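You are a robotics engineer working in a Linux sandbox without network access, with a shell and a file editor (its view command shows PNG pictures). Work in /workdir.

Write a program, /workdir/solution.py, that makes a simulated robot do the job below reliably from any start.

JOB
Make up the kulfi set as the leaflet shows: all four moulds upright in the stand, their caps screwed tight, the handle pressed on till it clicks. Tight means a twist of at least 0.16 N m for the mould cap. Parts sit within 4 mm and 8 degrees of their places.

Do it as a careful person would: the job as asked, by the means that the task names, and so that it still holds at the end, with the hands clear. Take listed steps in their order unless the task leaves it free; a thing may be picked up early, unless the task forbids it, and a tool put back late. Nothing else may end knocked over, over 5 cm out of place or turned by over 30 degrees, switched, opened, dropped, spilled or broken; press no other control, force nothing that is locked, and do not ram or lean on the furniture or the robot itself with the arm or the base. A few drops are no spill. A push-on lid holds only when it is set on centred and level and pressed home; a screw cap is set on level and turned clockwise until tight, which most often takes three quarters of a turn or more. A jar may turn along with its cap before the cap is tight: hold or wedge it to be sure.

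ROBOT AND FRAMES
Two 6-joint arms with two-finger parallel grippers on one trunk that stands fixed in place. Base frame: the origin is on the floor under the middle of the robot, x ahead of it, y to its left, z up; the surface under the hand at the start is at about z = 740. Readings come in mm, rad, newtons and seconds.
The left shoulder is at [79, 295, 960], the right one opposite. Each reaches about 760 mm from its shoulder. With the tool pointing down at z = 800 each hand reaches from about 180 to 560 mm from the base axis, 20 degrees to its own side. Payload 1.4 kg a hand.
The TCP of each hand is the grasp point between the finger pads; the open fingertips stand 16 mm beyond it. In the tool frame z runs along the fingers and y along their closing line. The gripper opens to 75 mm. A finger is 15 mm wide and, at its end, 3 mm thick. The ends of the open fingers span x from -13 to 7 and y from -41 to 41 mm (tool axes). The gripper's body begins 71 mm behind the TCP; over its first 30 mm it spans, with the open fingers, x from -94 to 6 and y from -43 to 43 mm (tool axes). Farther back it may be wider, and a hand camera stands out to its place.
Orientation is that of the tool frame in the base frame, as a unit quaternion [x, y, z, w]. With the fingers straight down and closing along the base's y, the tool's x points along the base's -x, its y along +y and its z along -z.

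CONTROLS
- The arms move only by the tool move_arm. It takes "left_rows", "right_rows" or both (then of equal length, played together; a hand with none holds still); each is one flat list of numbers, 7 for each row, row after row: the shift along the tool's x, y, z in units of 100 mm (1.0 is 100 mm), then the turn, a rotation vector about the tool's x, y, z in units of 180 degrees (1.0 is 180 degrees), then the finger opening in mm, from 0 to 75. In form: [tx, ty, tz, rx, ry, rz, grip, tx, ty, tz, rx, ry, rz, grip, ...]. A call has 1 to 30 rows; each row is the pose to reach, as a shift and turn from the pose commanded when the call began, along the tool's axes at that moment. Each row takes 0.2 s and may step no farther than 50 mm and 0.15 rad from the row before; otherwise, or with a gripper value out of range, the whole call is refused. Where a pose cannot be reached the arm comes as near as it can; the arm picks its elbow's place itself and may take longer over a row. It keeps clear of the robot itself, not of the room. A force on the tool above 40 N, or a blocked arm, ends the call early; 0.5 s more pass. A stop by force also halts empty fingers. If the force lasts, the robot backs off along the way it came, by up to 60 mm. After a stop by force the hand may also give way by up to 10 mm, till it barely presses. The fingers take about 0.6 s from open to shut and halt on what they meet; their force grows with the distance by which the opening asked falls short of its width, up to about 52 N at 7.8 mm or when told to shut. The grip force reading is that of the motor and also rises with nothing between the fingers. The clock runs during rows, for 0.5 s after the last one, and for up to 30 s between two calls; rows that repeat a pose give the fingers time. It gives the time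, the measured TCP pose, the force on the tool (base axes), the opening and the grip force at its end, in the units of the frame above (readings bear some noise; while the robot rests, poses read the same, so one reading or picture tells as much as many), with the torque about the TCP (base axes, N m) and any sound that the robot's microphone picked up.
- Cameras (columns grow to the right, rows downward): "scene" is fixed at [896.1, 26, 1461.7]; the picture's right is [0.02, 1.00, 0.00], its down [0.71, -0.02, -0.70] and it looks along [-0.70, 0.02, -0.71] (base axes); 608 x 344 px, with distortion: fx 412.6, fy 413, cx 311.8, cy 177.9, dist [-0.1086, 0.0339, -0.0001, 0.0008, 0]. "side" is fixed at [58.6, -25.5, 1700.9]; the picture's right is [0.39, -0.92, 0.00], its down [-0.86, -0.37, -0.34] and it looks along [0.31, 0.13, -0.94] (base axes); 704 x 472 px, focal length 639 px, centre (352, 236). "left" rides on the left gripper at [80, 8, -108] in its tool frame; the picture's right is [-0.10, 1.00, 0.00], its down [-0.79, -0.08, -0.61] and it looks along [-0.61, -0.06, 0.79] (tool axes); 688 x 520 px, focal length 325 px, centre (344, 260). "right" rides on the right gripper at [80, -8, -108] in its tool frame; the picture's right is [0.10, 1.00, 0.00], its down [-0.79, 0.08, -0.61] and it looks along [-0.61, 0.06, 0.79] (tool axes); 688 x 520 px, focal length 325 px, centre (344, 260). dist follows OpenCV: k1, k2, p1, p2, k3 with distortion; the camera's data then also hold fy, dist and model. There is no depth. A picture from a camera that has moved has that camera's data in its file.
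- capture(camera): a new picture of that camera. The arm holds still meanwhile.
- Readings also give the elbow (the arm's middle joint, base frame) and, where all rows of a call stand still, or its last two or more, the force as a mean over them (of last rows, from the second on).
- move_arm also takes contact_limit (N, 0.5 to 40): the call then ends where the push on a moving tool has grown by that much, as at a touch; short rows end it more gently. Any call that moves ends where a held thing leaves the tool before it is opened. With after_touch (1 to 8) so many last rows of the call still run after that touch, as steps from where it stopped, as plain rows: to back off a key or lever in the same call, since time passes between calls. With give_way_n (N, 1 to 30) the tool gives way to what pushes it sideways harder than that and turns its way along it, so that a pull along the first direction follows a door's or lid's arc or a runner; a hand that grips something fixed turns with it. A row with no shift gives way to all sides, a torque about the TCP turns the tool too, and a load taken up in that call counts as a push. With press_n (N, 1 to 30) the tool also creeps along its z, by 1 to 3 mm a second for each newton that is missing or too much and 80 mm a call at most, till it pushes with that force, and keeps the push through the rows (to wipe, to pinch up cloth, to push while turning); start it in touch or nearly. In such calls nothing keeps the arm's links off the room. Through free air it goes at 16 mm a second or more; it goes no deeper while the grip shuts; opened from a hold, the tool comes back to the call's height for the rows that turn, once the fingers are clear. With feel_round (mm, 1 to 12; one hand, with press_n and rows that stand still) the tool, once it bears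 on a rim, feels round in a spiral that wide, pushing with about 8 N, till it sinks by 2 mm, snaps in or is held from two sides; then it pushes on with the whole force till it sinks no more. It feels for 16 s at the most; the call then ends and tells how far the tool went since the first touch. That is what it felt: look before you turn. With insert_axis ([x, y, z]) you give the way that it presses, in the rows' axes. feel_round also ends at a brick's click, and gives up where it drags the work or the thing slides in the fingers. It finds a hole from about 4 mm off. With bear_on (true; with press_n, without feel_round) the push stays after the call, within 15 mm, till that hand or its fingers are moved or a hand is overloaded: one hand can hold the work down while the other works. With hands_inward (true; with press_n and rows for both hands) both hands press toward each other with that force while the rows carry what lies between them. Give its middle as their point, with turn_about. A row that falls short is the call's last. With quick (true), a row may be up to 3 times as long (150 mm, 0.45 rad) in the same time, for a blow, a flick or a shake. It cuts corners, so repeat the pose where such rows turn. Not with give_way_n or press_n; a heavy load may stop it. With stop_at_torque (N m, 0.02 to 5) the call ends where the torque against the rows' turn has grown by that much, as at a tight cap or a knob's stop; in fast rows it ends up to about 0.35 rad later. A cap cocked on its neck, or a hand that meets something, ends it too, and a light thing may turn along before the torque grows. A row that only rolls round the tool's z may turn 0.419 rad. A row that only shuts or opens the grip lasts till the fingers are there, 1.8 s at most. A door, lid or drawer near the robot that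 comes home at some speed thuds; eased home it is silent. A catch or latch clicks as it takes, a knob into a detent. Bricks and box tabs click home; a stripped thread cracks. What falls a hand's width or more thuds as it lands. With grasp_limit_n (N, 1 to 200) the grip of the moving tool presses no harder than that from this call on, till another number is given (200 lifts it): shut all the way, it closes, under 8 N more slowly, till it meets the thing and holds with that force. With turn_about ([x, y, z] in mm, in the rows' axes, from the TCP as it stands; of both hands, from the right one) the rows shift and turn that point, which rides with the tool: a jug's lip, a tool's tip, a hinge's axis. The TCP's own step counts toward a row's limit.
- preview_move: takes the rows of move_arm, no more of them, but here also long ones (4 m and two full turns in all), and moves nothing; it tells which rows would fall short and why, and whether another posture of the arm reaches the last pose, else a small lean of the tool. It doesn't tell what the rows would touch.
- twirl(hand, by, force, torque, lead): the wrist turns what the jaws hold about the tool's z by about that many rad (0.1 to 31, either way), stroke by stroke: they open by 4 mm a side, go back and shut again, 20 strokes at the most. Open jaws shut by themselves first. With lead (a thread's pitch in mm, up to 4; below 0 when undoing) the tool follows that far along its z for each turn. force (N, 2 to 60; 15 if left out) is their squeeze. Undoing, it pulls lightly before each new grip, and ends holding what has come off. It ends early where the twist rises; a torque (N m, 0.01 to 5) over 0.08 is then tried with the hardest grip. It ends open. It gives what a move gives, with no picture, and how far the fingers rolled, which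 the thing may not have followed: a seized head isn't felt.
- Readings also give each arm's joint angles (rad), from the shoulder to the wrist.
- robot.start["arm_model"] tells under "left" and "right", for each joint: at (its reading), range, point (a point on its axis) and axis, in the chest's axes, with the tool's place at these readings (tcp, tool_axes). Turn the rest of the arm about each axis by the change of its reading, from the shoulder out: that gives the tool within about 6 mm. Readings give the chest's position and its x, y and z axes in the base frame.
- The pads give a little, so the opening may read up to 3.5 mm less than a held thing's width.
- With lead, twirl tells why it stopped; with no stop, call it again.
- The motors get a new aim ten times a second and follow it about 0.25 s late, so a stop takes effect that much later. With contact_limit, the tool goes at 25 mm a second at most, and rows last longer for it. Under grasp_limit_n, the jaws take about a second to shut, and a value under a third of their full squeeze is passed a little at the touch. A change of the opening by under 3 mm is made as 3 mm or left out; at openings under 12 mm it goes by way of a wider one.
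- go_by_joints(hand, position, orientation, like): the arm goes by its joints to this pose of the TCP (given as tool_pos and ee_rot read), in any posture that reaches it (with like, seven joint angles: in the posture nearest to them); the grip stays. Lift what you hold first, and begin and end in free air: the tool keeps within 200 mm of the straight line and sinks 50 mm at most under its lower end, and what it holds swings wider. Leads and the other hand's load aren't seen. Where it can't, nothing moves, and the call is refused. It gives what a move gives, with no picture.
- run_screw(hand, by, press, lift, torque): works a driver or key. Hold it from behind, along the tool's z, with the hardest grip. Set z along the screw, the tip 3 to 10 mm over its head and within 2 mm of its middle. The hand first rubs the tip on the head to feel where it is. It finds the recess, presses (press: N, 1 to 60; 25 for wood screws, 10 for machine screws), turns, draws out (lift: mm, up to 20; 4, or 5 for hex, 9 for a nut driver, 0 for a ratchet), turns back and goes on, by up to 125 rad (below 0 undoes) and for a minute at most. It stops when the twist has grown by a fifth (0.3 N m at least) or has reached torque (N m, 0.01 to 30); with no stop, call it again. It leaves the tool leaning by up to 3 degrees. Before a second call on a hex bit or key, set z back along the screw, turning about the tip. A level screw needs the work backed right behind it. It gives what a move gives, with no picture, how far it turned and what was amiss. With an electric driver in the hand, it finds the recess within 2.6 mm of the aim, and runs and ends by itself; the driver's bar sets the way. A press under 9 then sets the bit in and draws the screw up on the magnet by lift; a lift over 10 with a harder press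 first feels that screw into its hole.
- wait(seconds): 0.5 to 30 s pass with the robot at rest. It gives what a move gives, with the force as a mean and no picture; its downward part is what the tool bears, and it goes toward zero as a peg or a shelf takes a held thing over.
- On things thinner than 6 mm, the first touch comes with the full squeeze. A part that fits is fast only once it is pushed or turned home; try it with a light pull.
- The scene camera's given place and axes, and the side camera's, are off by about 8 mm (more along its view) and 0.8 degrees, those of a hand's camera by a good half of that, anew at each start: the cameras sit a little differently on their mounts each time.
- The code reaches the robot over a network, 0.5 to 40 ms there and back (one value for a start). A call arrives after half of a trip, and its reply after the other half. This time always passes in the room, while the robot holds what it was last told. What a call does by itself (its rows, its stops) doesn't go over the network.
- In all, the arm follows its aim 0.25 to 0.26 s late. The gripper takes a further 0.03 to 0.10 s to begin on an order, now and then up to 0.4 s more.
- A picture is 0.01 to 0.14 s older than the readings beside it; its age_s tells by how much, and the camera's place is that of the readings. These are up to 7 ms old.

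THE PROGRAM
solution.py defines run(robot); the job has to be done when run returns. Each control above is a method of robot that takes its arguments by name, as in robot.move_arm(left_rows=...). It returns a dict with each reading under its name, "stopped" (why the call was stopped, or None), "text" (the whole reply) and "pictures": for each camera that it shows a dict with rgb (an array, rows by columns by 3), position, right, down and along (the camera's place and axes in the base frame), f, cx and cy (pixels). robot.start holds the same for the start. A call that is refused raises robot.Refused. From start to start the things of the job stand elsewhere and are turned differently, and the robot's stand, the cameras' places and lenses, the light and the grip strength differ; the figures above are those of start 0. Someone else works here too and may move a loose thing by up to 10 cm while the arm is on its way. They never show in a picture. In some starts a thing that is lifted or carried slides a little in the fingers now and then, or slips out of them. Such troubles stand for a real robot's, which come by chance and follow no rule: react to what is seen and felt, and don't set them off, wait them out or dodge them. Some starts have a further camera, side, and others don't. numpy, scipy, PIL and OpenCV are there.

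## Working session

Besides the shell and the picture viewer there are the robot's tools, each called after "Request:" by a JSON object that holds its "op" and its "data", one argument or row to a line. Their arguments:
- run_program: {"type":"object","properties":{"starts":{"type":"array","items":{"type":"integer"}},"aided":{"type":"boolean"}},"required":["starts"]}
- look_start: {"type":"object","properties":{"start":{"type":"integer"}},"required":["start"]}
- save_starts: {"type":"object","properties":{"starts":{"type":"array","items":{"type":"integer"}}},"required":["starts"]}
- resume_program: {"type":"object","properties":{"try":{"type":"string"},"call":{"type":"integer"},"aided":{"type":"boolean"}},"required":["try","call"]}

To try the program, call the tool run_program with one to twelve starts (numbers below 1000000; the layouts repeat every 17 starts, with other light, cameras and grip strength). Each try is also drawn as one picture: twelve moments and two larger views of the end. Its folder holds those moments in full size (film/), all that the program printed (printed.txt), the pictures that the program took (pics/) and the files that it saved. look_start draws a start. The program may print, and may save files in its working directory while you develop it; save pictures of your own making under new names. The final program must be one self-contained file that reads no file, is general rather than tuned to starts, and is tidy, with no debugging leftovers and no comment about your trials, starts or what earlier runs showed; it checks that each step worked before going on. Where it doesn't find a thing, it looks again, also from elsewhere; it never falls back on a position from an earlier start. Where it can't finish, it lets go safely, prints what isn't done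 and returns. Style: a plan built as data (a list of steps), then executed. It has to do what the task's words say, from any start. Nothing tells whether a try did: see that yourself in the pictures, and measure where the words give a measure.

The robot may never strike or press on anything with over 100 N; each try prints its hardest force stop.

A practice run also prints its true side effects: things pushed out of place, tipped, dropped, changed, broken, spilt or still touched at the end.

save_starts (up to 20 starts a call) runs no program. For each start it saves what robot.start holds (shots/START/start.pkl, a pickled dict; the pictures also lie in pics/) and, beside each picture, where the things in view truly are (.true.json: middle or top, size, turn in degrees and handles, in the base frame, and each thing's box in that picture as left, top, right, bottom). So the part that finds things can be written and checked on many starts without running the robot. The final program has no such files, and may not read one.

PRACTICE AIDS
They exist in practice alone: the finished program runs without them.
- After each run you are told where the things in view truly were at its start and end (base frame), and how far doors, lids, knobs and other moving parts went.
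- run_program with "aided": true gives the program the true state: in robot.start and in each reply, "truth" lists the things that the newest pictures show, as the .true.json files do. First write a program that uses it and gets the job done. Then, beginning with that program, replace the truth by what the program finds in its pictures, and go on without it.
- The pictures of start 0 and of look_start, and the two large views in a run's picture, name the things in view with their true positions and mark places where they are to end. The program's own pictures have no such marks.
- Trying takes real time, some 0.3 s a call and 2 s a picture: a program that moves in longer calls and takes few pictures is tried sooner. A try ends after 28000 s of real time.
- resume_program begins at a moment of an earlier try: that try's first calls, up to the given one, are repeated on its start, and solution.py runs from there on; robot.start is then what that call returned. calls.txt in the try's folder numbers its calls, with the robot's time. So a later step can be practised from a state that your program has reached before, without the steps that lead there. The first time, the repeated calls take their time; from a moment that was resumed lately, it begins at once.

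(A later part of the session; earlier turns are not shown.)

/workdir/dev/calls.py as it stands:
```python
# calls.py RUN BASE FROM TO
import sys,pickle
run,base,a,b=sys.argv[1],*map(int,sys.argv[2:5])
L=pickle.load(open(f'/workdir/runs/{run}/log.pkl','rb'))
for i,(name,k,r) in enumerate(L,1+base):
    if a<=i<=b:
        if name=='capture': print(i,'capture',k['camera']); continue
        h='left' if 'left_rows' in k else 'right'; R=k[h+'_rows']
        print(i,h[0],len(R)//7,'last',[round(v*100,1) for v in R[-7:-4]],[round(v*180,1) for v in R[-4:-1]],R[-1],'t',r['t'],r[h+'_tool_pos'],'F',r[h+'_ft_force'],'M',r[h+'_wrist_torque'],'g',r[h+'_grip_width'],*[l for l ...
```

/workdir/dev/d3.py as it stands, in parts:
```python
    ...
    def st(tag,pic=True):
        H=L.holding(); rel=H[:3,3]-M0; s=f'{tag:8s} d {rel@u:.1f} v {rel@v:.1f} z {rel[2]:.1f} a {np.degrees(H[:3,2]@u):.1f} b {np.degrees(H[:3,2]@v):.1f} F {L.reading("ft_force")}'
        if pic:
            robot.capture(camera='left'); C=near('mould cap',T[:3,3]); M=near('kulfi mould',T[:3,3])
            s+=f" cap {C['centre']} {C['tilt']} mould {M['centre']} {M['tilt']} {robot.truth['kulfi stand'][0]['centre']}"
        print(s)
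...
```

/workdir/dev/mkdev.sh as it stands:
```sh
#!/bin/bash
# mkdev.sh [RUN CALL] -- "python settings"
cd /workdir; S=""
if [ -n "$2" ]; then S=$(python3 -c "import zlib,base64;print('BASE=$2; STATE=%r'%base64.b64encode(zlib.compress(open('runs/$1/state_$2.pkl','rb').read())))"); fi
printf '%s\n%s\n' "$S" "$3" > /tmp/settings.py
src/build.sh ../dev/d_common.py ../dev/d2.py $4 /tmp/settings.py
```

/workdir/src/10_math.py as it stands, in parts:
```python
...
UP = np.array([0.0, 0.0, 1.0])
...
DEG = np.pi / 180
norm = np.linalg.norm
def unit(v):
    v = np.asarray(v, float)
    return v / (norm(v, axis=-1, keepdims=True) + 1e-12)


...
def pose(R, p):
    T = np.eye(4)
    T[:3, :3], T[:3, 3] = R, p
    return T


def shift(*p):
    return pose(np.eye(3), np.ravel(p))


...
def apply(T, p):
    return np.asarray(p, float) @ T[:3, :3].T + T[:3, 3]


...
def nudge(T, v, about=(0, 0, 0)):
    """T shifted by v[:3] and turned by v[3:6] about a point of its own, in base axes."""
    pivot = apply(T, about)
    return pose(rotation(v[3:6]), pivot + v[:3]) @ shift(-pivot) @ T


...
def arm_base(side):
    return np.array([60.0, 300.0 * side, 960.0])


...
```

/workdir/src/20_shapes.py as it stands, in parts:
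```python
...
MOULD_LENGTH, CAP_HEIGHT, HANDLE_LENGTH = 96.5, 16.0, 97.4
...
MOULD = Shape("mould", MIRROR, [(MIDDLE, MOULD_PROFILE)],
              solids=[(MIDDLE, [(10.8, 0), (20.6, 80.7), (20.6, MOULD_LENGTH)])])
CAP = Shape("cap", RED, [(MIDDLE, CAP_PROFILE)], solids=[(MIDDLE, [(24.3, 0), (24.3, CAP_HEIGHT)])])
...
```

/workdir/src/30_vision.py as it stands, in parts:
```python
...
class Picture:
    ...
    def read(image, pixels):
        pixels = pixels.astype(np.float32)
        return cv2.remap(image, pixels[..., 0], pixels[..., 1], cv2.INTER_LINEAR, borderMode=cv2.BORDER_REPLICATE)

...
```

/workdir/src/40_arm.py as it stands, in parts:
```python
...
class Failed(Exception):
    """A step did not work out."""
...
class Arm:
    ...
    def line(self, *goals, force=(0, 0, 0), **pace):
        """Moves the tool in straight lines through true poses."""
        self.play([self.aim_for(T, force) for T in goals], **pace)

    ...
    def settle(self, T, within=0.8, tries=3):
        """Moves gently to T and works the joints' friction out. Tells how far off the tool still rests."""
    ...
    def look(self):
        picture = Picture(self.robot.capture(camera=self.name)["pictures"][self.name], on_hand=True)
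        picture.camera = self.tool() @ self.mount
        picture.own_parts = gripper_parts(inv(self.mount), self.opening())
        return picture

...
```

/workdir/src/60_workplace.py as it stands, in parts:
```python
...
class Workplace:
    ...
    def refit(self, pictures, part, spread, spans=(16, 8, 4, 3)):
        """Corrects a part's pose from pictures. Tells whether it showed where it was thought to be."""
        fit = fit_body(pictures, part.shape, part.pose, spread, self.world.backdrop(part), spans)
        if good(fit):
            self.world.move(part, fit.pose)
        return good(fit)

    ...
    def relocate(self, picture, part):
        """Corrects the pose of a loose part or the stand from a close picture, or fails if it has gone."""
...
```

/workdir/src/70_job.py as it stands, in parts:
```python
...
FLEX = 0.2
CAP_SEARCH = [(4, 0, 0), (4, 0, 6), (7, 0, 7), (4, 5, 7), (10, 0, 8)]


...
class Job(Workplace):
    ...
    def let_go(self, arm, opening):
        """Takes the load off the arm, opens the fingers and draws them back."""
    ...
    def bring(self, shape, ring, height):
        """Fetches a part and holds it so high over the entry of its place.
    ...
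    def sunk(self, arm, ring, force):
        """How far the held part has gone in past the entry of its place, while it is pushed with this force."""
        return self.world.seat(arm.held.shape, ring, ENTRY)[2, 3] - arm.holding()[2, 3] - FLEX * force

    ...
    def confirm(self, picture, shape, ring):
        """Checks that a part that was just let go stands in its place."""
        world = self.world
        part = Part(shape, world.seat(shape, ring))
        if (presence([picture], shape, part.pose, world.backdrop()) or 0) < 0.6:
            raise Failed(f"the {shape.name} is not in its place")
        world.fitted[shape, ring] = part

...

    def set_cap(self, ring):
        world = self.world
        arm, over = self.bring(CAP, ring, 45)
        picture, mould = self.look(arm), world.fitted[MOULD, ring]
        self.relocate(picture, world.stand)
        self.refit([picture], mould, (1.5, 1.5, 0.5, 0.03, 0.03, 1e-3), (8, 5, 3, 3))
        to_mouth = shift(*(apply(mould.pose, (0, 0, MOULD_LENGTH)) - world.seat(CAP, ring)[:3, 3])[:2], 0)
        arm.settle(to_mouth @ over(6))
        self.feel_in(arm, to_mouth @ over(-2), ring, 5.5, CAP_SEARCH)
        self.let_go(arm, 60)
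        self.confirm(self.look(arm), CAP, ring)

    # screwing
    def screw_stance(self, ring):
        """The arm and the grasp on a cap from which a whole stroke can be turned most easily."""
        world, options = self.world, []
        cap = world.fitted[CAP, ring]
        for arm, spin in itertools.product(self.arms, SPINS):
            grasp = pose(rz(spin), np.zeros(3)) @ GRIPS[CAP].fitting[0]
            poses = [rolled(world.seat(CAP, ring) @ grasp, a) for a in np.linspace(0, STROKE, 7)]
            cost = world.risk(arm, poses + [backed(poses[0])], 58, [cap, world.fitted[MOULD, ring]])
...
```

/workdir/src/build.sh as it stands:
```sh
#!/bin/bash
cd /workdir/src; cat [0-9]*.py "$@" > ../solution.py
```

Request:
{"op": "resume_program", "data": {
  "try": "022_start0",
  "call": 201,
  "aided": true
}}

```text
start 0: the program ran to its end; ended at 382 s after 21 calls; force stops 0; side effects: kulfi cap3 is still touched; picture: runs/025_start0/film.png
truly, at the start (base frame, mm): kulfi mould middle [298.0, 245.0, 768.0], turned -90.0 degrees; kulfi mould middle [298.0, 320.0, 768.0], turned -90.0 degrees; kulfi mould middle [433.0, 245.0, 768.0], turned -90.0 degrees; kulfi mould middle [433.0, 320.0, 768.0], turned -90.0 degrees; mould cap middle [282.0, 121.0, 760.0], turned 65.0 degrees; mould cap middle [363.0, -234.0, 760.0], turned -110.0 degrees; mould cap middle [456.0, -157.0, 760.0], turned 74.0 degrees; mould cap middle [289.0, -102.0, 760.0], turned 138.0 degrees; stand handle middle [266.0, -197.0, 763.0], turned -87.0 degrees; green kit board middle [365.0, 55.0, 750.0], turned -90.0 degrees; kulfi stand middle [415.0, 55.0, 779.0], turned -90.0 degrees; kulfi set leaflet middle [640.0, 60.0, 873.0], turned -94.0 degrees
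truly, at the end (base frame, mm): kulfi mould middle [406.0, 51.0, 804.0], turned -109.0 degrees; kulfi mould middle [405.0, -25.0, 804.0], turned -151.0 degrees; kulfi mould middle [329.0, -23.0, 804.0], turned -165.0 degrees; kulfi mould middle [330.0, 53.0, 804.0], turned -178.0 degrees; mould cap middle [282.0, 121.0, 760.0], turned 65.0 degrees; mould cap middle [363.0, -234.0, 760.0], turned -110.0 degrees; mould cap middle [456.0, -157.0, 760.0], turned 74.0 degrees; mould cap middle [406.0, 51.0, 853.0], turned -118.0 degrees; stand handle middle [267.0, -197.0, 764.0], turned -19.0 degrees; kulfi stand middle [367.0, 14.0, 779.0], turned -91.0 degrees; green kit board middle [365.0, 55.0, 750.0], turned -90.0 degrees; kulfi set leaflet middle [640.0, 60.0, 873.0], turned -94.0 degrees
u [ 0.6  0.8 -0. ] [408.3  55.6 859.4] [408.7  55.9 852.1]
hover    d 0.0 v 0.0 z 7.3 a 0.2 b -0.1 F [-2.6  1.4 -0.7] cap [408.0, 54.0, 868.0] 0 mould [408.0, 53.0, 804.0] 0 [369.0, 16.0, 779.0]
tilted   d 4.3 v 0.1 z 6.7 a 14.9 b -0.1 F [ 0.   0.1 -0.6] cap [413.0, 61.0, 867.0] 15 mould [408.0, 53.0, 804.0] 0 [369.0, 16.0, 779.0]
down     d 3.8 v -0.9 z 3.4 a 14.9 b 0.2 F [ 4.  -1.5  1.3] cap [413.0, 60.0, 864.0] 15 mould [408.0, 53.0, 804.0] 0 [369.0, 16.0, 779.0]
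pull     d -2.5 v -0.3 z 1.2 a 14.9 b -0.1 F [ 3.  -1.   0.6] cap [409.0, 56.0, 861.0] 15 mould [408.0, 53.0, 804.0] 0 [369.0, 16.0, 779.0]
force    d -8.2 v 1.1 z 1.2 a 15.6 b -0.4 F [ 0.7  1.7 -0.3] cap [406.0, 52.0, 861.0] 15 mould [407.0, 52.0, 805.0] 4 [369.0, 16.0, 779.0]
a 10     d -8.8 v 0.9 z -1.6 a 11.3 b -0.7 F [ 1.1  2.  -1.9] cap [405.0, 51.0, 858.0] 11 mould [407.0, 52.0, 805.0] 4 [369.0, 16.0, 779.0]
a 5      d -9.5 v 0.7 z -3.3 a 6.6 b -0.3 F [-0.4  1.1 -1.4] cap [405.0, 49.0, 857.0] 6 mould [406.0, 51.0, 805.0] 4 [369.0, 15.0, 779.0]
a 0      d -9.5 v -0.2 z -5.2 a 1.5 b -0.4 F [ 3.1  0.4 -0.1] cap [404.0, 48.0, 855.0] 1 mould [406.0, 51.0, 805.0] 4 [368.0, 15.0, 779.0]
a -3     d -9.2 v -0.0 z -6.3 a -1.6 b -0.3 F [-0.5  1.5 -0.7] cap [404.0, 48.0, 854.0] 2 mould [405.0, 50.0, 806.0] 2 [367.0, 14.0, 779.0]
push     d -9.1 v -0.3 z -7.7 a -1.8 b -0.1 F [ 4.4 -0.8  3.1] cap [404.0, 48.0, 853.0] 2 mould [405.0, 50.0, 805.0] 2 [367.0, 14.0, 779.0]
back     d -2.2 v 0.3 z -8.7 a -0.1 b -0.2 F [ 0.2 -2.1  4. ] cap [406.0, 51.0, 853.0] 0 mould [406.0, 51.0, 804.0] 0 [367.0, 14.0, 779.0]
```

```bash
cd /workdir
python3 - <<'EOF'
import re
p='src/70_job.py'; s=open(p).read()
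old=s[s.index("    def set_cap(self, ring):"):s.index("    # screwing")]
new='''    def hook_on(self, arm, T, out):
        """Gets a cap, level on the rim at tool pose T, over the neck, which has more play than the cap has room.

        The cap is tilted, its low edge draws the neck to the end of its play, and about that edge it is levelled.
        """
        at = lambda along, up, tilt: nudge(T, np.r_[along * out + up * UP, tilt * DEG * np.cross(UP, out)],
                                           arm.held.pose[:3, 3])
        arm.settle(at(4.5, 5, HOOK_TILT), 1.2)
        arm.line(at(4.5, -0.5, HOOK_TILT), at(-3, 0, HOOK_TILT), mm=3)
        arm.line(*[at(-3, CAP_BORE * np.sin(tilt * DEG) - 5, tilt) for tilt in (HOOK_TILT, HOOK_TILT, 10, 5, 0, -3)],
                 force=-HOOK_PULL * out, mm=4, rad=0.045)
        arm.line(at(-3, -7, -2), at(0, -8, 0), force=-5 * UP, mm=4, rad=0.03, rest=1)

    def set_cap(self, ring):
        world = self.world
        arm, over = self.bring(CAP, ring, 45)
        mould, seat = world.fitted[MOULD, ring], world.seat(CAP, ring)[:3, 3]
        across = unit(np.cross(UP, seat - arm_base(arm.side)))
        for out in (across, -across, across):
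            picture = self.look(arm)
            self.relocate(picture, world.stand)
            mould.pose = world.seat(MOULD, ring)
            self.refit([picture], mould, (1.5, 1.5, 0.5, 0.03, 0.03, 1e-3), (8, 5, 3, 3))
            lean = apply(mould.pose, (0, 0, MOULD_LENGTH)) - world.seat(CAP, ring)[:3, 3]
            self.hook_on(arm, shift(*lean[:2], 0) @ over(0), out)
            if self.sunk(arm, ring, 5) > 4.5:
                break
            arm.line(over(5), over(45), mm=10, rest=1)
        else:
            raise Failed("the cap does not go over the neck")
        self.let_go(arm, 60)
        self.confirm(self.look(arm), CAP, ring)

'''
s=s.replace(old,new)
s=s.replace("CAP_SEARCH = [(4, 0, 0), (4, 0, 6), (7, 0, 7), (4, 5, 7), (10, 0, 8)]\n","HOOK_TILT, HOOK_PULL, CAP_BORE = 15, 2.0, 20.4\n")
open(p,'w').write(s)
EOF
dev/mkdev.sh 019_start0 189 "STOP_ON_FAIL=True; UNTIL='set cap 2'"
```

```text
(no output)
```

Request:
{"op": "resume_program", "data": {
  "try": "019_start0",
  "call": 189,
  "aided": true
}}

```text
start 0: the program ran to its end; ended at 655 s after 150 calls; force stops 0; side effects: none; picture: runs/026_start0/film.png
truly, at the start (base frame, mm): kulfi mould middle [298.0, 245.0, 768.0], turned -90.0 degrees; kulfi mould middle [298.0, 320.0, 768.0], turned -90.0 degrees; kulfi mould middle [433.0, 245.0, 768.0], turned -90.0 degrees; kulfi mould middle [433.0, 320.0, 768.0], turned -90.0 degrees; mould cap middle [282.0, 121.0, 760.0], turned 65.0 degrees; mould cap middle [363.0, -234.0, 760.0], turned -110.0 degrees; mould cap middle [456.0, -157.0, 760.0], turned 74.0 degrees; mould cap middle [289.0, -102.0, 760.0], turned 138.0 degrees; stand handle middle [266.0, -197.0, 763.0], turned -87.0 degrees; green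 kit board middle [365.0, 55.0, 750.0], turned -90.0 degrees; kulfi stand middle [415.0, 55.0, 779.0], turned -90.0 degrees; kulfi set leaflet middle [640.0, 60.0, 873.0], turned -94.0 degrees
truly, at the end (base frame, mm): kulfi mould middle [384.0, 35.0, 804.0], turned -175.0 degrees; kulfi mould middle [377.0, -41.0, 804.0], turned -155.0 degrees; kulfi mould middle [302.0, -34.0, 804.0], turned -169.0 degrees; kulfi mould middle [308.0, 42.0, 804.0], turned 178.0 degrees; mould cap middle [281.0, 120.0, 760.0], turned 65.0 degrees; mould cap middle [362.0, -235.0, 760.0], turned -110.0 degrees; mould cap middle [455.0, -158.0, 760.0], turned 74.0 degrees; mould cap middle [384.0, 35.0, 849.0], turned -5.0 degrees; stand handle middle [266.0, -197.0, 764.0], turned -19.0 degrees; kulfi stand middle [342.0, 0.0, 779.0], turned -95.0 degrees; green kit board middle [364.0, 54.0, 750.0], turned -90.0 degrees; kulfi set leaflet middle [640.0, 60.0, 873.0], turned -94.0 degrees
.8  52.7 859.9] trim [0. 0. 0. 0. 0. 0.]
     #228 shut cap left 47.0 [405.6  53.3 859.8] z [ -0.1   0.1 -90. ]
     #238 stroke [0.07, -0.01, 0.03, 0.1, 0.13]
     #240 seen stand [364.2  13.4 779.9] tilt 0.1 dir 158 | true [363.0, 12.0, 779.0] tilt 0 off [1.2 1.4 0.9]
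     #241 settle 1.1 [402.8  51.1 860. ] trim [0. 0. 0. 0. 0. 0.]
     #242 shut cap left 46.4 [402.6  51.3 861.1] z [ -0.1  -0.1 -90. ]
     #252 stroke [0.05, 0.02, 0.0, 0.09, 0.21]
     #254 seen stand [362.   12.4 780. ] tilt 0.1 dir 176 | true [361.0, 11.0, 779.0] tilt 0 off [1.  1.4 1. ]
     #255 settle 0.9 [400.7  49.9 860.1] trim [0. 0. 0. 0. 0. 0.]
     #256 shut cap left 47.3 [400.9  50.2 861.1] z [  0.   -0.1 -90. ]
     #266 stroke [0.07, 0.13, 0.06, 0.09, 0.19]
     #268 seen stand [359.3  10.9 780. ] tilt 0.1 dir 168 | true [358.0, 10.0, 779.0] tilt 0 off [1.3 0.9 1. ]
     #269 settle 0.2 [398.2  48.2 860.1] trim [0. 0. 0. 0. 0. 0.]
     #270 shut cap left 47.3 [398.4  48.6 860.6] z [  0.2   0.2 -90. ]
     #280 stroke [0.2, 0.18, 0.09, 0.1, 0.2]
     #282 seen stand [356.4   9.2 779.9] tilt 0.1 dir 174 | true [356.0, 8.0, 779.0] tilt 0 off [0.4 1.2 0.9]
     #283 settle 1.0 [395.7  46.1 860.1] trim [0. 0. 0. 0. 0. 0.]
     #284 shut cap left 46.6 [396.2  46.4 861.3] z [  0.2   0.  -90. ]
     #294 stroke [0.22, 0.14, 0.18, 0.13, 0.18]
     #296 seen stand [354.3   7.5 779.9] tilt 0.2 dir 169 | true [353.0, 7.0, 779.0] tilt 0 off [1.3 0.5 0.9]
     #297 settle 1.0 [394.   44.  860.1] trim [0. 0. 0. 0. 0. 0.]
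     #298 shut cap left 46.6 [393.2  44.6 860.7] z [ -0.2   0.1 -90. ]
     #308 stroke [0.22, 0.14, 0.17, 0.16, 0.49]
     #310 seen stand [351.    5.9 779.8] tilt 0.1 dir 163 | true [350.0, 5.0, 779.0] tilt 0 off [1.  0.9 0.8]
     #311 settle 1.1 [391.   42.1 860. ] trim [0. 0. 0. 0. 0. 0.]
     #312 shut cap left 47.2 [390.2  43.3 860.1] z [ -0.3   0.1 -90. ]
     #322 stroke [0.21, 0.13, 0.16, 0.13, 0.34]
     #324 seen stand [347.4   3.6 779.8] tilt 0.1 dir 165 | true [346.0, 3.0, 779.0] tilt 0 off [1.4 0.6 0.8]
     #325 settle 1.1 [387.7  39.3 860. ] trim [0. 0. 0. 0. 0. 0.]
     #326 shut cap left 47.3 [387.6  39.7 861.1] z [ -0.   -0.2 -90. ]
     #336 stroke [0.23, 0.16, 0.18, 0.15, 0.23]
     #338 seen stand [343.8   1.5 779.8] tilt 0.2 dir 169 | true [342.0, 0.0, 779.0] tilt 0 off [1.8 1.5 0.8]
     #339 settle 1.1 [384.5  36.7 860. ] trim [0. 0. 0. 0. 0. 0.]
#339 FAILED at ['tighten_cap']
<run_path>.Failed: the cap does not get tight
end real 720 calls 150
```

```bash
cd /workdir && head -30 runs/026_start0/printed.txt && python3 dev/calls.py 026_start0 189 225 310 | cut -c1-220
```

```text
#189 == set cap 1 on  (real 0, busy 0, t 0)
     #192 seen cap [ 290.  -101.   760.6] tilt 0.0 dir 101 | true [289.0, -102.0, 760.0] tilt 0 off [1.  1.  0.6]
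     #193 settle 1.3 [ 290. -101.  793.] trim [0. 0. 0. 0. 0. 0.]
     #195 settle 0.8 [ 290. -101.  771.] trim [ 0.1  3.9 -1.2 -0.5 -1.   0.9]
     #196 shut cap left 46.6 [ 289.8 -101.4  771.3] z [  0.1  -0.4 -90. ]
     #198 held cap [288.9 -98.4 805.5] tilt 1.1 dir -110 | true [288.0, -100.0, 805.0] tilt 0 off [0.9 1.6 0.5] in tool [ 1.1  0.  10.4] [ -0.8  -0.6 -57.3]
     #201 held cap [407.7  54.  906.2] tilt 1.8 dir 149 | true [407.0, 52.0, 907.0] tilt 2 off [ 0.7  2.  -0.8] in tool [ 1.   0.1 11. ] [  0.5   0.3 -57.3]
     #201 seen stand [370.1  18.5 779.7] tilt 0.1 dir 53 | true [369.0, 16.0, 779.0] tilt 0 off [1.1 2.5 0.7]
     #202 settle 0.6 [415.8  63.7 875.4] trim [0. 0. 0. 0. 0. 0.]
     #205 sunk 7.9 5 F [-3.3 -0.1  3.1] tilt 0.1
       presence cap 1.0
#209 == screw cap 1 tight  (real 63, busy 59, t None)
     #211 seen stand [369.6  16.1 779.8] tilt 0.1 dir 97 | true [368.0, 15.0, 779.0] tilt 0 off [1.6 1.1 0.8]
     #212 settle 1.1 [408.5  53.7 881.9] trim [0. 0. 0. 0. 0. 0.]
     #213 settle 0.8 [408.6  53.7 859.9] trim [0. 0. 0. 0. 0. 0.]
     #214 shut cap left 47.3 [408.7  53.5 860.7] z [  0.1  -0.3 -90. ]
     #224 stroke [0.08, 0.02, 0.07, 0.08, 0.16]
     #226 seen stand [367.1  15.  779.8] tilt 0.1 dir 130 | true [366.0, 13.0, 779.0] tilt 0 off [1.1 2.  0.8]
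     #227 settle 0.6 [405.8  52.7 859.9] trim [0. 0. 0. 0. 0. 0.]
     #228 shut cap left 47.0 [405.6  53.3 859.8] z [ -0.1   0.1 -90. ]
     #238 stroke [0.07, -0.01, 0.03, 0.1, 0.13]
     #240 seen stand [364.2  13.4 779.9] tilt 0.1 dir 158 | true [363.0, 12.0, 779.0] tilt 0 off [1.2 1.4 0.9]
     #241 settle 1.1 [402.8  51.1 860. ] trim [0. 0. 0. 0. 0. 0.]
     #242 shut cap left 46.4 [402.6  51.3 861.1] z [ -0.1  -0.1 -90. ]
     #252 stroke [0.05, 0.02, 0.0, 0.09, 0.21]
     #254 seen stand [362.   12.4 780. ] tilt 0.1 dir 176 | true [361.0, 11.0, 779.0] tilt 0 off [1.  1.4 1. ]
     #255 settle 0.9 [400.7  49.9 860.1] trim [0. 0. 0. 0. 0. 0.]
     #256 shut cap left 47.3 [400.9  50.2 861.1] z [  0.   -0.1 -90. ]
     #266 stroke [0.07, 0.13, 0.06, 0.09, 0.19]
     #268 seen stand [359.3  10.9 780. ] tilt 0.1 dir 168 | true [358.0, 10.0, 779.0] tilt 0 off [1.3 0.9 1. ]
225 l 25 last [8.0, 2.2, -4.0] [2.9, -0.1, 169.3] 58.0 t 415.0 [408.0, 45.8, 867.2] F [3.0, -1.9, -0.1] M [0.03, 0.03, -0.1] g 58.3
226 capture left
227 l 13 last [2.3, 2.0, -0.1] [0.0, -0.0, -0.3] 58.0 t 418.2 [405.8, 45.4, 868.7] F [-0.5, -0.9, 0.4] M [0.02, 0.01, -0.01] g 58.3
228 l 3 last [0.0, 0.0, 0.0] [0.0, 0.0, 0.0] 0.0 t 419.6 [405.4, 45.4, 868.7] F [-0.6, -0.1, 0.1] M [-0.03, -0.04, 0.05] g 47.0
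229 l 7 last [-19.6, 37.5, 48.5] [-9.7, -5.5, -0.0] 0.0 t 421.5 [403.2, 46.3, 864.1] F [-0.2, 0.1, 16.2] M [-0.05, 0.04, 0.01] g 47.0
230 l 5 last [30.5, 33.3, 20.3] [-7.8, 4.1, 3.2] 0.0 t 423.0 [397.8, 43.4, 861.6] F [4.6, 4.1, 22.3] M [0.14, -0.18, 0.03] g 47.0
231 l 8 last [8.3, -20.3, -0.9] [4.5, -0.3, 37.7] 0.0 t 425.2 [398.2, 38.9, 860.1] F [1.8, 5.1, 22.9] M [0.33, -0.15, 0.07] g 46.8
232 l 8 last [2.6, -17.9, 1.1] [4.0, -0.8, 37.3] 0.0 t 427.3 [398.0, 33.4, 858.7] F [2.3, 5.3, 23.8] M [0.34, -0.08, -0.01] g 46.8
233 l 8 last [3.3, -13.5, 3.8] [3.5, -0.4, 37.7] 0.0 t 429.4 [394.0, 29.9, 856.1] F [4.9, 4.6, 23.4] M [0.35, -0.18, 0.03] g 46.8
234 l 8 last [6.9, -12.5, 5.8] [3.7, 0.4, 37.7] 0.0 t 431.6 [389.8, 28.4, 854.8] F [6.7, 1.6, 23.2] M [0.54, -0.19, 0.1] g 46.8
235 l 8 last [9.5, -16.7, 3.9] [4.2, 0.3, 37.9] 0.0 t 433.7 [385.2, 29.0, 854.6] F [5.7, 3.1, 24.7] M [0.42, -0.34, 0.13] g 46.8
236 l 9 last [44.7, 24.3, -67.4] [-10.0, 8.5, -0.6] 0.0 t 436.1 [394.4, 37.9, 860.2] F [0.6, -4.3, 8.8] M [0.17, -0.13, 0.08] g 46.8
237 l 4 last [0.8, 18.9, -29.6] [-5.6, 1.4, 0.7] 0.0 t 437.4 [396.3, 38.9, 862.9] F [-4.3, 0.9, 0.6] M [-0.02, -0.1, 0.03] g 46.8
238 l 3 last [0.0, 0.0, 0.0] [0.0, 0.0, 0.0] 58.0 t 438.7 [396.8, 38.4, 863.3] F [0.3, -1.4, -0.4] M [0.01, 0.03, -0.01] g 57.8
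239 l 25 last [7.6, 3.0, -5.0] [2.7, 0.4, 169.6] 58.0 t 444.3 [405.9, 44.5, 867.5] F [2.9, -2.0, -0.6] M [0.01, 0.03, -0.04] g 57.8
240 capture left
241 l 13 last [3.0, 1.8, -0.1] [-0.0, -0.0, 0.0] 58.0 t 447.5 [402.3, 43.3, 870.1] F [-2.1, 0.5, -0.3] M [0.0, -0.02, -0.01] g 57.8
242 l 3 last [0.0, 0.0, 0.0] [0.0, 0.0, 0.0] 0.0 t 448.8 [402.3, 43.3, 870.1] F [-1.8, 0.9, -0.8] M [-0.04, -0.03, 0.0] g 46.4
243 l 7 last [-19.6, 37.4, 47.2] [-9.7, -5.5, 0.1] 0.0 t 450.8 [401.2, 45.7, 866.0] F [1.7, -2.2, 15.8] M [0.0, 0.1, 0.04] g 46.4
244 l 5 last [28.4, 33.5, 19.8] [-7.9, 4.2, 2.9] 0.0 t 452.3 [394.6, 41.4, 863.0] F [3.3, 2.5, 22.5] M [0.32, -0.15, 0.04] g 46.4
245 l 8 last [9.9, -19.7, -0.3] [4.6, -0.4, 38.0] 0.0 t 454.4 [394.3, 36.4, 861.4] F [1.4, 5.2, 23.4] M [0.36, -0.06, 0.05] g 46.6
246 l 8 last [3.2, -17.9, 1.2] [4.1, -0.8, 37.3] 0.0 t 456.6 [393.3, 32.6, 860.4] F [0.6, 6.3, 23.9] M [0.49, -0.09, 0.02] g 46.6
247 l 8 last [3.6, -12.8, 3.1] [3.3, -0.3, 37.3] 0.0 t 458.7 [389.4, 30.7, 857.5] F [6.0, 2.7, 23.4] M [0.51, -0.14, 0.0] g 46.6
248 l 8 last [8.1, -11.8, 5.8] [3.5, 0.5, 37.6] 0.0 t 460.8 [385.6, 29.1, 855.9] F [7.0, 0.9, 24.3] M [0.63, -0.31, 0.09] g 46.6
249 l 8 last [9.1, -16.1, 4.5] [4.1, 0.6, 37.7] 0.0 t 462.9 [382.5, 29.6, 855.7] F [5.1, 1.6, 24.1] M [0.54, -0.3, 0.21] g 46.6
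250 l 9 last [43.6, 27.3, -66.9] [-10.0, 7.9, -1.0] 0.0 t 465.3 [391.8, 38.4, 861.0] F [-3.9, 1.4, 6.6] M [0.1, -0.14, 0.07] g 46.8
251 l 4 last [0.4, 18.8, -29.4] [-5.6, 1.3, 0.7] 0.0 t 466.6 [394.0, 39.3, 863.9] F [-3.0, 1.8, -0.4] M [0.02, -0.08, 0.01] g 46.8
252 l 3 last [0.0, 0.0, 0.0] [0.0, 0.0, 0.0] 58.0 t 467.9 [394.3, 38.1, 865.5] F [-1.1, 0.3, 0.0] M [0.0, -0.02, 0.03] g 57.8
253 l 25 last [7.9, 2.9, -3.9] [2.9, 0.3, 170.4] 58.0 t 473.5 [402.1, 43.0, 867.8] F [3.4, -2.3, 0.1] M [0.04, 0.05, -0.04] g 57.8
254 capture left
255 l 13 last [2.2, 1.2, -0.1] [0.0, -0.0, 0.2] 58.0 t 476.7 [400.0, 42.3, 869.8] F [-1.4, 0.2, 0.2] M [-0.03, -0.01, -0.04] g 57.8
256 l 3 last [0.0, 0.0, 0.0] [0.0, 0.0, 0.0] 0.0 t 478.6 [400.6, 42.1, 870.2] F [0.2, -0.6, 0.4] M [0.02, 0.0, 0.0] g 47.3
257 l 7 last [-19.8, 37.2, 47.1] [-9.6, -5.5, 0.1] 0.0 t 480.5 [398.9, 44.3, 865.8] F [-3.6, 1.6, 15.6] M [-0.08, 0.08, 0.06] g 47.3
258 l 5 last [28.8, 33.5, 19.8] [-8.0, 4.1, 3.1] 0.0 t 482.0 [392.4, 39.9, 863.5] F [5.7, 2.5, 22.6] M [0.24, -0.1, 0.0] g 47.3
259 l 8 last [9.8, -19.5, -0.8] [4.6, -0.3, 37.7] 0.0 t 484.1 [392.5, 35.7, 862.1] F [1.8, 4.6, 23.9] M [0.32, -0.07, 0.07] g 47.3
260 l 8 last [2.6, -17.2, 0.8] [4.0, -0.8, 36.6] 0.0 t 486.4 [391.7, 31.7, 861.0] F [2.8, 5.4, 23.7] M [0.48, -0.03, 0.13] g 47.3
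261 l 8 last [4.0, -12.4, 3.1] [3.4, -0.4, 37.0] 0.0 t 488.5 [388.3, 28.9, 858.6] F [5.7, 2.4, 24.0] M [0.5, -0.13, 0.06] g 47.3
262 l 8 last [7.9, -11.8, 5.5] [3.4, 0.4, 37.1] 0.0 t 490.6 [384.9, 27.0, 857.5] F [5.2, 1.5, 23.7] M [0.44, -0.24, 0.09] g 47.3
263 l 8 last [9.1, -15.4, 4.0] [4.1, 0.4, 37.0] 0.0 t 492.8 [380.9, 27.3, 857.7] F [4.9, 2.1, 24.7] M [0.36, -0.41, 0.19] g 47.3
264 l 9 last [41.8, 30.2, -65.6] [-10.2, 7.8, -0.9] 0.0 t 495.1 [390.1, 35.6, 862.9] F [-3.4, -0.4, 7.8] M [0.08, -0.17, 0.08] g 47.3
265 l 4 last [-0.4, 18.4, -29.2] [-5.6, 1.1, 0.7] 0.0 t 496.4 [392.0, 36.1, 865.6] F [-2.0, 0.8, 0.2] M [-0.01, -0.06, -0.02] g 47.3
266 l 3 last [0.0, 0.0, 0.0] [0.0, 0.0, 0.0] 58.0 t 497.8 [392.9, 36.2, 865.4] F [1.4, -0.8, 0.1] M [0.04, 0.01, 0.0] g 58.3
267 l 25 last [7.5, 2.9, -4.1] [3.0, 0.3, 172.9] 58.0 t 503.3 [400.7, 41.7, 868.1] F [1.4, -1.5, 0.2] M [-0.02, -0.02, -0.06] g 58.3
268 capture left
269 l 13 last [2.8, 1.4, 0.0] [-0.0, 0.0, 0.3] 58.0 t 506.6 [397.7, 40.1, 869.4] F [-0.5, 1.4, -0.2] M [0.03, 0.0, 0.02] g 58.3
270 l 3 last [0.0, 0.0, 0.0] [0.0, 0.0, 0.0] 0.0 t 508.3 [398.0, 40.3, 869.7] F [2.0, 0.0, 0.7] M [0.02, 0.0, -0.01] g 47.3
271 l 7 last [-19.8, 37.3, 47.4] [-9.7, -5.7, 0.0] 0.0 t 510.2 [396.1, 42.5, 864.9] F [0.3, -0.5, 14.5] M [0.02, 0.08, 0.02] g 47.3
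272 l 6 last [33.2, 36.5, 19.3] [-8.4, 5.0, 3.4] 0.0 t 511.9 [388.3, 37.1, 862.4] F [2.1, 4.8, 22.1] M [0.29, -0.16, 0.0] g 47.3
273 l 8 last [11.0, -19.9, -0.7] [4.7, -0.2, 37.9] 0.0 t 514.1 [388.4, 32.7, 861.0] F [2.0, 7.0, 23.9] M [0.28, -0.03, 0.2] g 47.2
274 l 8 last [2.4, -18.4, 1.2] [3.8, -0.8, 36.5] 0.0 t 516.3 [387.2, 29.1, 859.2] F [7.3, 4.4, 23.7] M [0.57, 0.07, 0.18] g 47.2
275 l 8 last [3.5, -12.6, 4.2] [3.2, -0.4, 36.8] 0.0 t 518.4 [385.0, 26.4, 857.4] F [6.3, 4.7, 24.0] M [0.39, -0.16, 0.09] g 47.2
276 l 8 last [7.3, -10.8, 5.2] [3.5, 0.3, 37.1] 0.0 t 520.6 [381.7, 25.3, 856.1] F [6.2, 2.3, 23.3] M [0.33, -0.16, 0.1] g 47.2
277 l 8 last [9.4, -15.2, 4.6] [3.8, 0.7, 37.3] 0.0 t 522.7 [377.6, 25.3, 856.1] F [5.8, 3.3, 23.8] M [0.4, -0.4, 0.2] g 47.2
278 l 9 last [47.1, 29.0, -68.1] [-10.3, 8.3, -1.2] 0.0 t 525.0 [387.9, 34.0, 861.5] F [0.1, -2.9, 8.5] M [0.14, -0.13, 0.02] g 47.2
279 l 4 last [-0.2, 18.4, -29.1] [-5.6, 1.1, 0.7] 0.0 t 526.4 [390.0, 34.9, 863.8] F [-2.8, 1.6, 0.5] M [0.03, -0.04, 0.08] g 47.2
280 l 3 last [0.0, 0.0, 0.0] [0.0, 0.0, 0.0] 58.0 t 527.7 [390.4, 35.3, 864.0] F [0.8, -2.2, 0.1] M [0.04, -0.01, -0.03] g 58.1
281 l 25 last [7.5, 3.0, -4.7] [2.6, 0.3, 172.9] 58.0 t 533.2 [397.6, 39.4, 867.9] F [0.6, -1.0, -0.7] M [-0.01, -0.03, -0.07] g 58.1
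282 capture left
283 l 13 last [3.2, 1.1, 0.2] [-0.0, 0.0, 0.7] 58.0 t 536.5 [395.2, 38.7, 869.3] F [-0.4, 1.1, -0.4] M [-0.03, 0.0, 0.01] g 58.1
284 l 3 last [0.0, 0.0, 0.0] [0.0, 0.0, 0.0] 0.0 t 537.8 [395.8, 38.1, 870.5] F [0.4, -1.5, 0.4] M [0.01, -0.01, 0.03] g 46.6
285 l 7 last [-19.8, 37.0, 46.6] [-9.6, -5.5, 0.0] 0.0 t 539.7 [394.1, 40.7, 866.1] F [-1.5, 0.8, 14.7] M [-0.02, 0.03, 0.05] g 46.6
286 l 6 last [37.1, 38.3, 17.9] [-9.0, 5.8, 3.7] 0.0 t 541.5 [385.9, 34.8, 863.7] F [2.7, 4.2, 21.5] M [0.17, -0.23, -0.01] g 46.6
287 l 8 last [11.1, -20.2, -0.6] [4.7, 0.0, 37.6] 0.0 t 543.7 [384.6, 31.2, 862.4] F [3.4, 6.3, 23.8] M [0.49, -0.11, 0.22] g 46.6
288 l 7 last [2.3, -17.4, 1.0] [4.0, -0.5, 35.8] 0.0 t 545.6 [384.0, 28.4, 860.3] F [5.6, 6.1, 24.8] M [0.65, 0.16, 0.14] g 46.6
289 l 7 last [2.7, -11.6, 4.5] [3.3, -0.3, 35.8] 0.0 t 547.6 [382.2, 25.5, 858.2] F [8.9, 0.8, 24.7] M [0.82, -0.28, 0.18] g 46.6
290 l 8 last [7.6, -10.9, 6.0] [3.3, 0.2, 37.1] 0.0 t 549.7 [379.3, 23.2, 857.0] F [5.9, 4.9, 24.2] M [0.47, -0.35, 0.13] g 46.6
291 l 8 last [8.4, -14.6, 5.1] [3.8, 0.7, 37.4] 0.0 t 551.8 [374.4, 22.5, 857.1] F [6.1, 2.9, 24.4] M [0.42, -0.38, 0.18] g 46.6
292 l 10 last [48.7, 30.7, -70.1] [-11.1, 9.5, -1.2] 0.0 t 554.4 [384.1, 31.5, 862.0] F [-1.8, -0.4, 7.6] M [-0.05, -0.17, -0.03] g 46.6
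293 l 4 last [-0.8, 18.1, -29.0] [-5.5, 0.9, 0.7] 0.0 t 555.7 [386.5, 32.3, 864.8] F [-1.7, 2.0, -0.1] M [-0.02, 0.0, -0.04] g 46.6
294 l 3 last [0.0, 0.0, 0.0] [0.0, 0.0, 0.0] 58.0 t 557.4 [386.5, 32.3, 864.7] F [-0.9, 0.8, -1.1] M [-0.03, 0.01, 0.0] g 57.6
295 l 24 last [7.2, 2.8, -3.9] [2.8, 0.3, 174.6] 58.0 t 563.0 [395.2, 38.4, 868.4] F [6.4, -4.9, 0.6] M [0.1, -0.01, -0.06] g 57.6
296 capture left
297 l 13 last [2.8, 0.5, 0.0] [0.0, 0.0, 0.6] 58.0 t 566.2 [392.8, 36.3, 869.4] F [-0.8, 0.7, -0.1] M [0.01, 0.02, 0.0] g 57.6
298 l 3 last [0.0, 0.0, 0.0] [0.0, 0.0, 0.0] 0.0 t 567.5 [392.7, 36.1, 869.9] F [-2.2, 0.4, 0.0] M [-0.04, -0.02, 0.02] g 46.6
299 l 7 last [-19.4, 37.8, 47.0] [-9.8, -5.4, -0.0] 0.0 t 569.5 [392.0, 38.5, 865.6] F [3.8, -3.8, 15.9] M [0.08, 0.1, 0.01] g 46.6
300 l 6 last [41.2, 39.7, 17.2] [-9.0, 6.7, 3.8] 0.0 t 571.2 [382.4, 31.2, 863.2] F [4.1, 4.6, 21.6] M [0.39, -0.3, 0.01] g 46.6
301 l 8 last [13.1, -21.1, -0.5] [4.7, -0.1, 38.0] 0.0 t 573.4 [382.0, 27.4, 861.9] F [9.3, 2.6, 25.9] M [0.58, -0.04, 0.22] g 46.6
302 l 7 last [2.2, -18.7, 1.5] [3.7, -0.8, 36.1] 0.0 t 575.4 [380.3, 24.4, 859.7] F [8.0, 5.2, 23.6] M [0.68, 0.09, 0.14] g 46.6
303 l 7 last [3.1, -12.2, 5.2] [3.3, -0.4, 36.1] 0.0 t 577.3 [379.0, 21.6, 858.3] F [4.5, 6.0, 23.0] M [0.58, -0.26, 0.17] g 46.6
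304 l 8 last [6.3, -10.4, 5.8] [3.2, 0.3, 37.3] 0.0 t 579.4 [375.3, 20.5, 856.3] F [8.7, 3.3, 23.7] M [0.69, -0.44, 0.16] g 46.6
305 l 8 last [9.2, -14.6, 5.4] [3.8, 0.7, 37.4] 0.0 t 581.6 [370.9, 20.0, 856.1] F [3.0, 5.3, 24.2] M [0.83, -0.12, 0.49] g 46.8
306 l 10 last [55.3, 27.3, -72.2] [-10.9, 10.0, -1.9] 0.0 t 584.1 [381.1, 30.1, 861.0] F [-2.0, 1.6, 8.2] M [0.11, -0.02, 0.01] g 46.8
307 l 4 last [-0.7, 18.0, -28.8] [-5.5, 1.0, 0.7] 0.0 t 585.5 [383.5, 30.7, 864.3] F [-6.2, 6.0, 0.0] M [-0.13, -0.03, 0.05] g 47.0
308 l 3 last [0.0, 0.0, 0.0] [0.0, 0.0, 0.0] 58.0 t 586.9 [384.1, 31.0, 864.9] F [-0.7, 0.3, -0.1] M [0.0, -0.01, 0.01] g 57.8
309 l 24 last [7.8, 3.9, -4.6] [3.0, 0.7, 174.1] 58.0 t 592.2 [393.4, 35.7, 868.7] F [2.1, -2.1, -0.1] M [0.03, 0.03, -0.03] g 57.8
310 capture left
```

View /workdir/runs/026_start0/film.png

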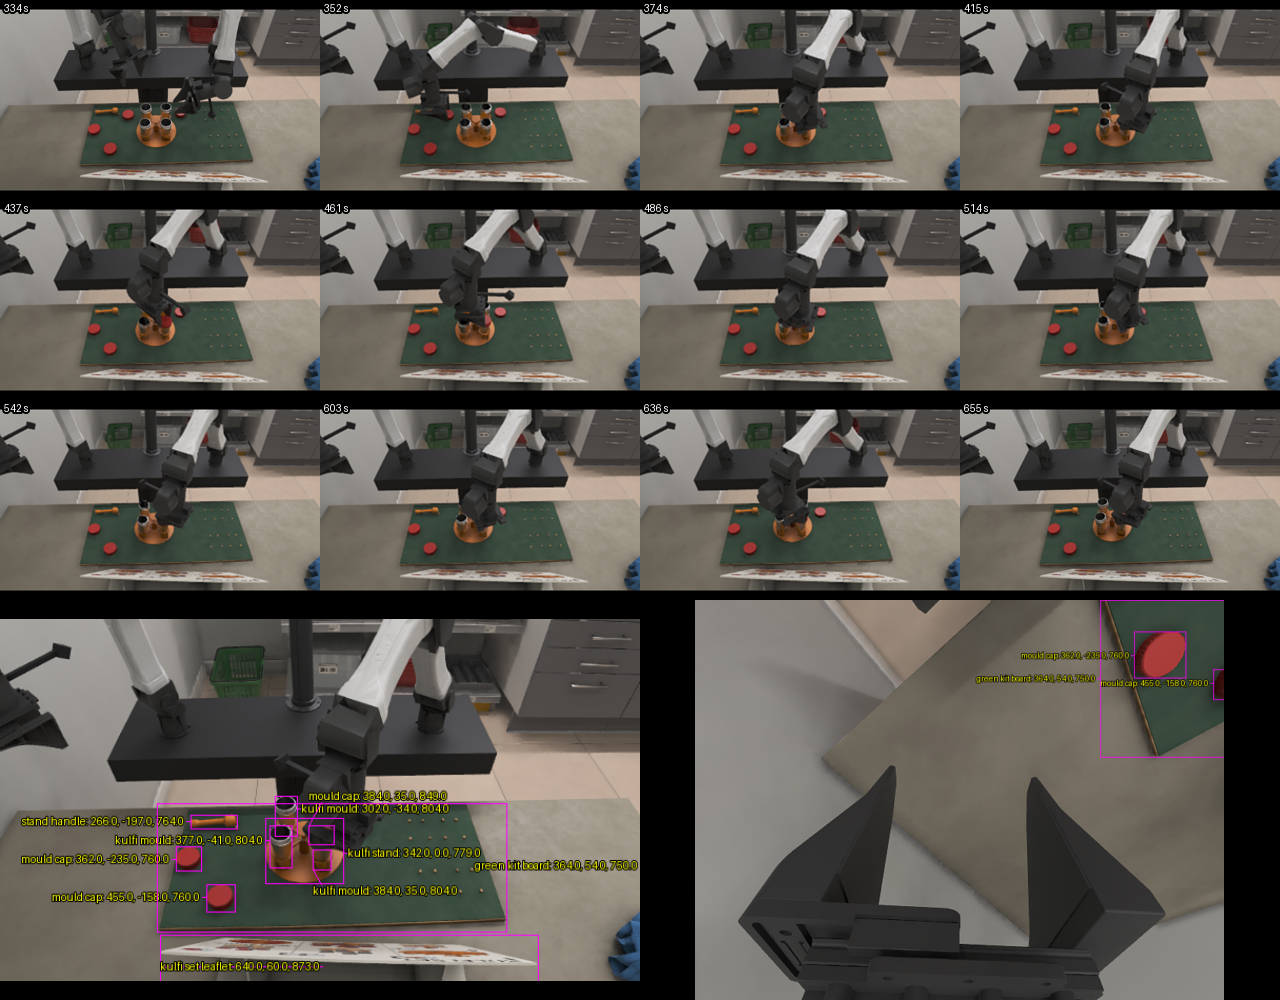

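```bash
cd /workdir && python3 - <<'EOF'
import pickle,numpy as np
L=pickle.load(open('runs/026_start0/log.pkl','rb'))
for i,(n,k,r) in enumerate(L,190):
    if n=='capture' and i>200:
        t=r['truth']; st=[o for o in t if o['name']=='kulfi stand']
        C=[o for o in t if o['name']=='mould cap' and o['centre'][2]>830]
        if not C: print(i,'no cap'); continue
        C=C[0]; M=min([o for o in t if o['name']=='kulfi mould'],key=lambda o:np.linalg.norm(np.array(o['centre'][:2])-C['centre'][:2]))
        print(i,C['centre'],C['tilt'],C['yaw'],M['centre'],M['tilt'],M['yaw'],'rel',(M['yaw']-C['yaw'])%360,st and (st[0]['centre'],st[0]['yaw']))
print(C)
EOF
grep -il "crack" runs/*/printed.txt runs/*/calls.txt; ls runs/026_start0/film runs/026_start0/pics | head -60
```

```text
201 [407.0, 52.0, 907.0] 2 -118.0 [408.0, 53.0, 804.0] 0 -107.0 rel 11.0 ([369.0, 16.0, 779.0], -91.0)
209 [407.0, 52.0, 853.0] 0 -117.0 [407.0, 52.0, 804.0] 0 -108.0 rel 9.0 ([368.0, 15.0, 779.0], -91.0)
211 [407.0, 52.0, 853.0] 0 -117.0 [407.0, 52.0, 804.0] 0 -108.0 rel 9.0 ([368.0, 15.0, 779.0], -91.0)
226 [404.0, 50.0, 852.0] 0 53.0 [404.0, 50.0, 804.0] 0 -115.0 rel 192.0 ([366.0, 13.0, 779.0], -91.0)
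240 [402.0, 49.0, 850.0] 0 -139.0 [402.0, 49.0, 804.0] 0 -122.0 rel 17.0 ([363.0, 12.0, 779.0], -91.0)
254 [400.0, 47.0, 849.0] 0 31.0 [400.0, 47.0, 804.0] 0 -154.0 rel 175.0 ([361.0, 11.0, 779.0], -91.0)
268 [398.0, 46.0, 849.0] 0 -156.0 [398.0, 46.0, 804.0] 0 21.0 rel 177.0 ([358.0, 10.0, 779.0], -92.0)
282 [396.0, 44.0, 849.0] 0 16.0 [396.0, 44.0, 804.0] 0 -167.0 rel 177.0 ([356.0, 8.0, 779.0], -92.0)
296 [393.0, 43.0, 849.0] 0 -170.0 [393.0, 43.0, 804.0] 0 16.0 rel 186.0 ([353.0, 7.0, 779.0], -93.0)
310 [391.0, 40.0, 849.0] 0 4.0 [391.0, 40.0, 804.0] 0 -169.0 rel 187.0 ([350.0, 5.0, 779.0], -93.0)
324 [387.0, 38.0, 849.0] 0 180.0 [387.0, 38.0, 804.0] 0 9.0 rel 189.0 ([346.0, 3.0, 779.0], -94.0)
338 [384.0, 35.0, 849.0] 0 -5.0 [384.0, 35.0, 804.0] 0 -175.0 rel 190.0 ([342.0, 0.0, 779.0], -95.0)
{'name': 'mould cap', 'centre': [384.0, 35.0, 849.0], 'size': [49.0, 49.0, 17.0], 'yaw': -5.0, 'tilt': 0, 'foot_top_z': [840.0, 857.0]}
runs/026_start0/film:
00_334s.png
01_352s.png
02_374s.png
03_415s.png
04_437s.png
05_461s.png
06_486s.png
07_514s.png
08_542s.png
09_603s.png
10_636s.png
11_655s.png

runs/026_start0/pics:
225_right.json
225_right.png
228_left.json
228_left.png
235_left.json
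235_left.png
238_left.json
238_left.png
247_left.json
247_left.png
249_left.json
249_left.png
266_left.json
266_left.png
281_left.json
281_left.png
296_left.json
296_left.png
311_left.json
311_left.png
326_left.json
326_left.png
341_left.json
341_left.png
356_left.json
356_left.png
371_left.json
371_left.png
386_left.json
386_left.png
```

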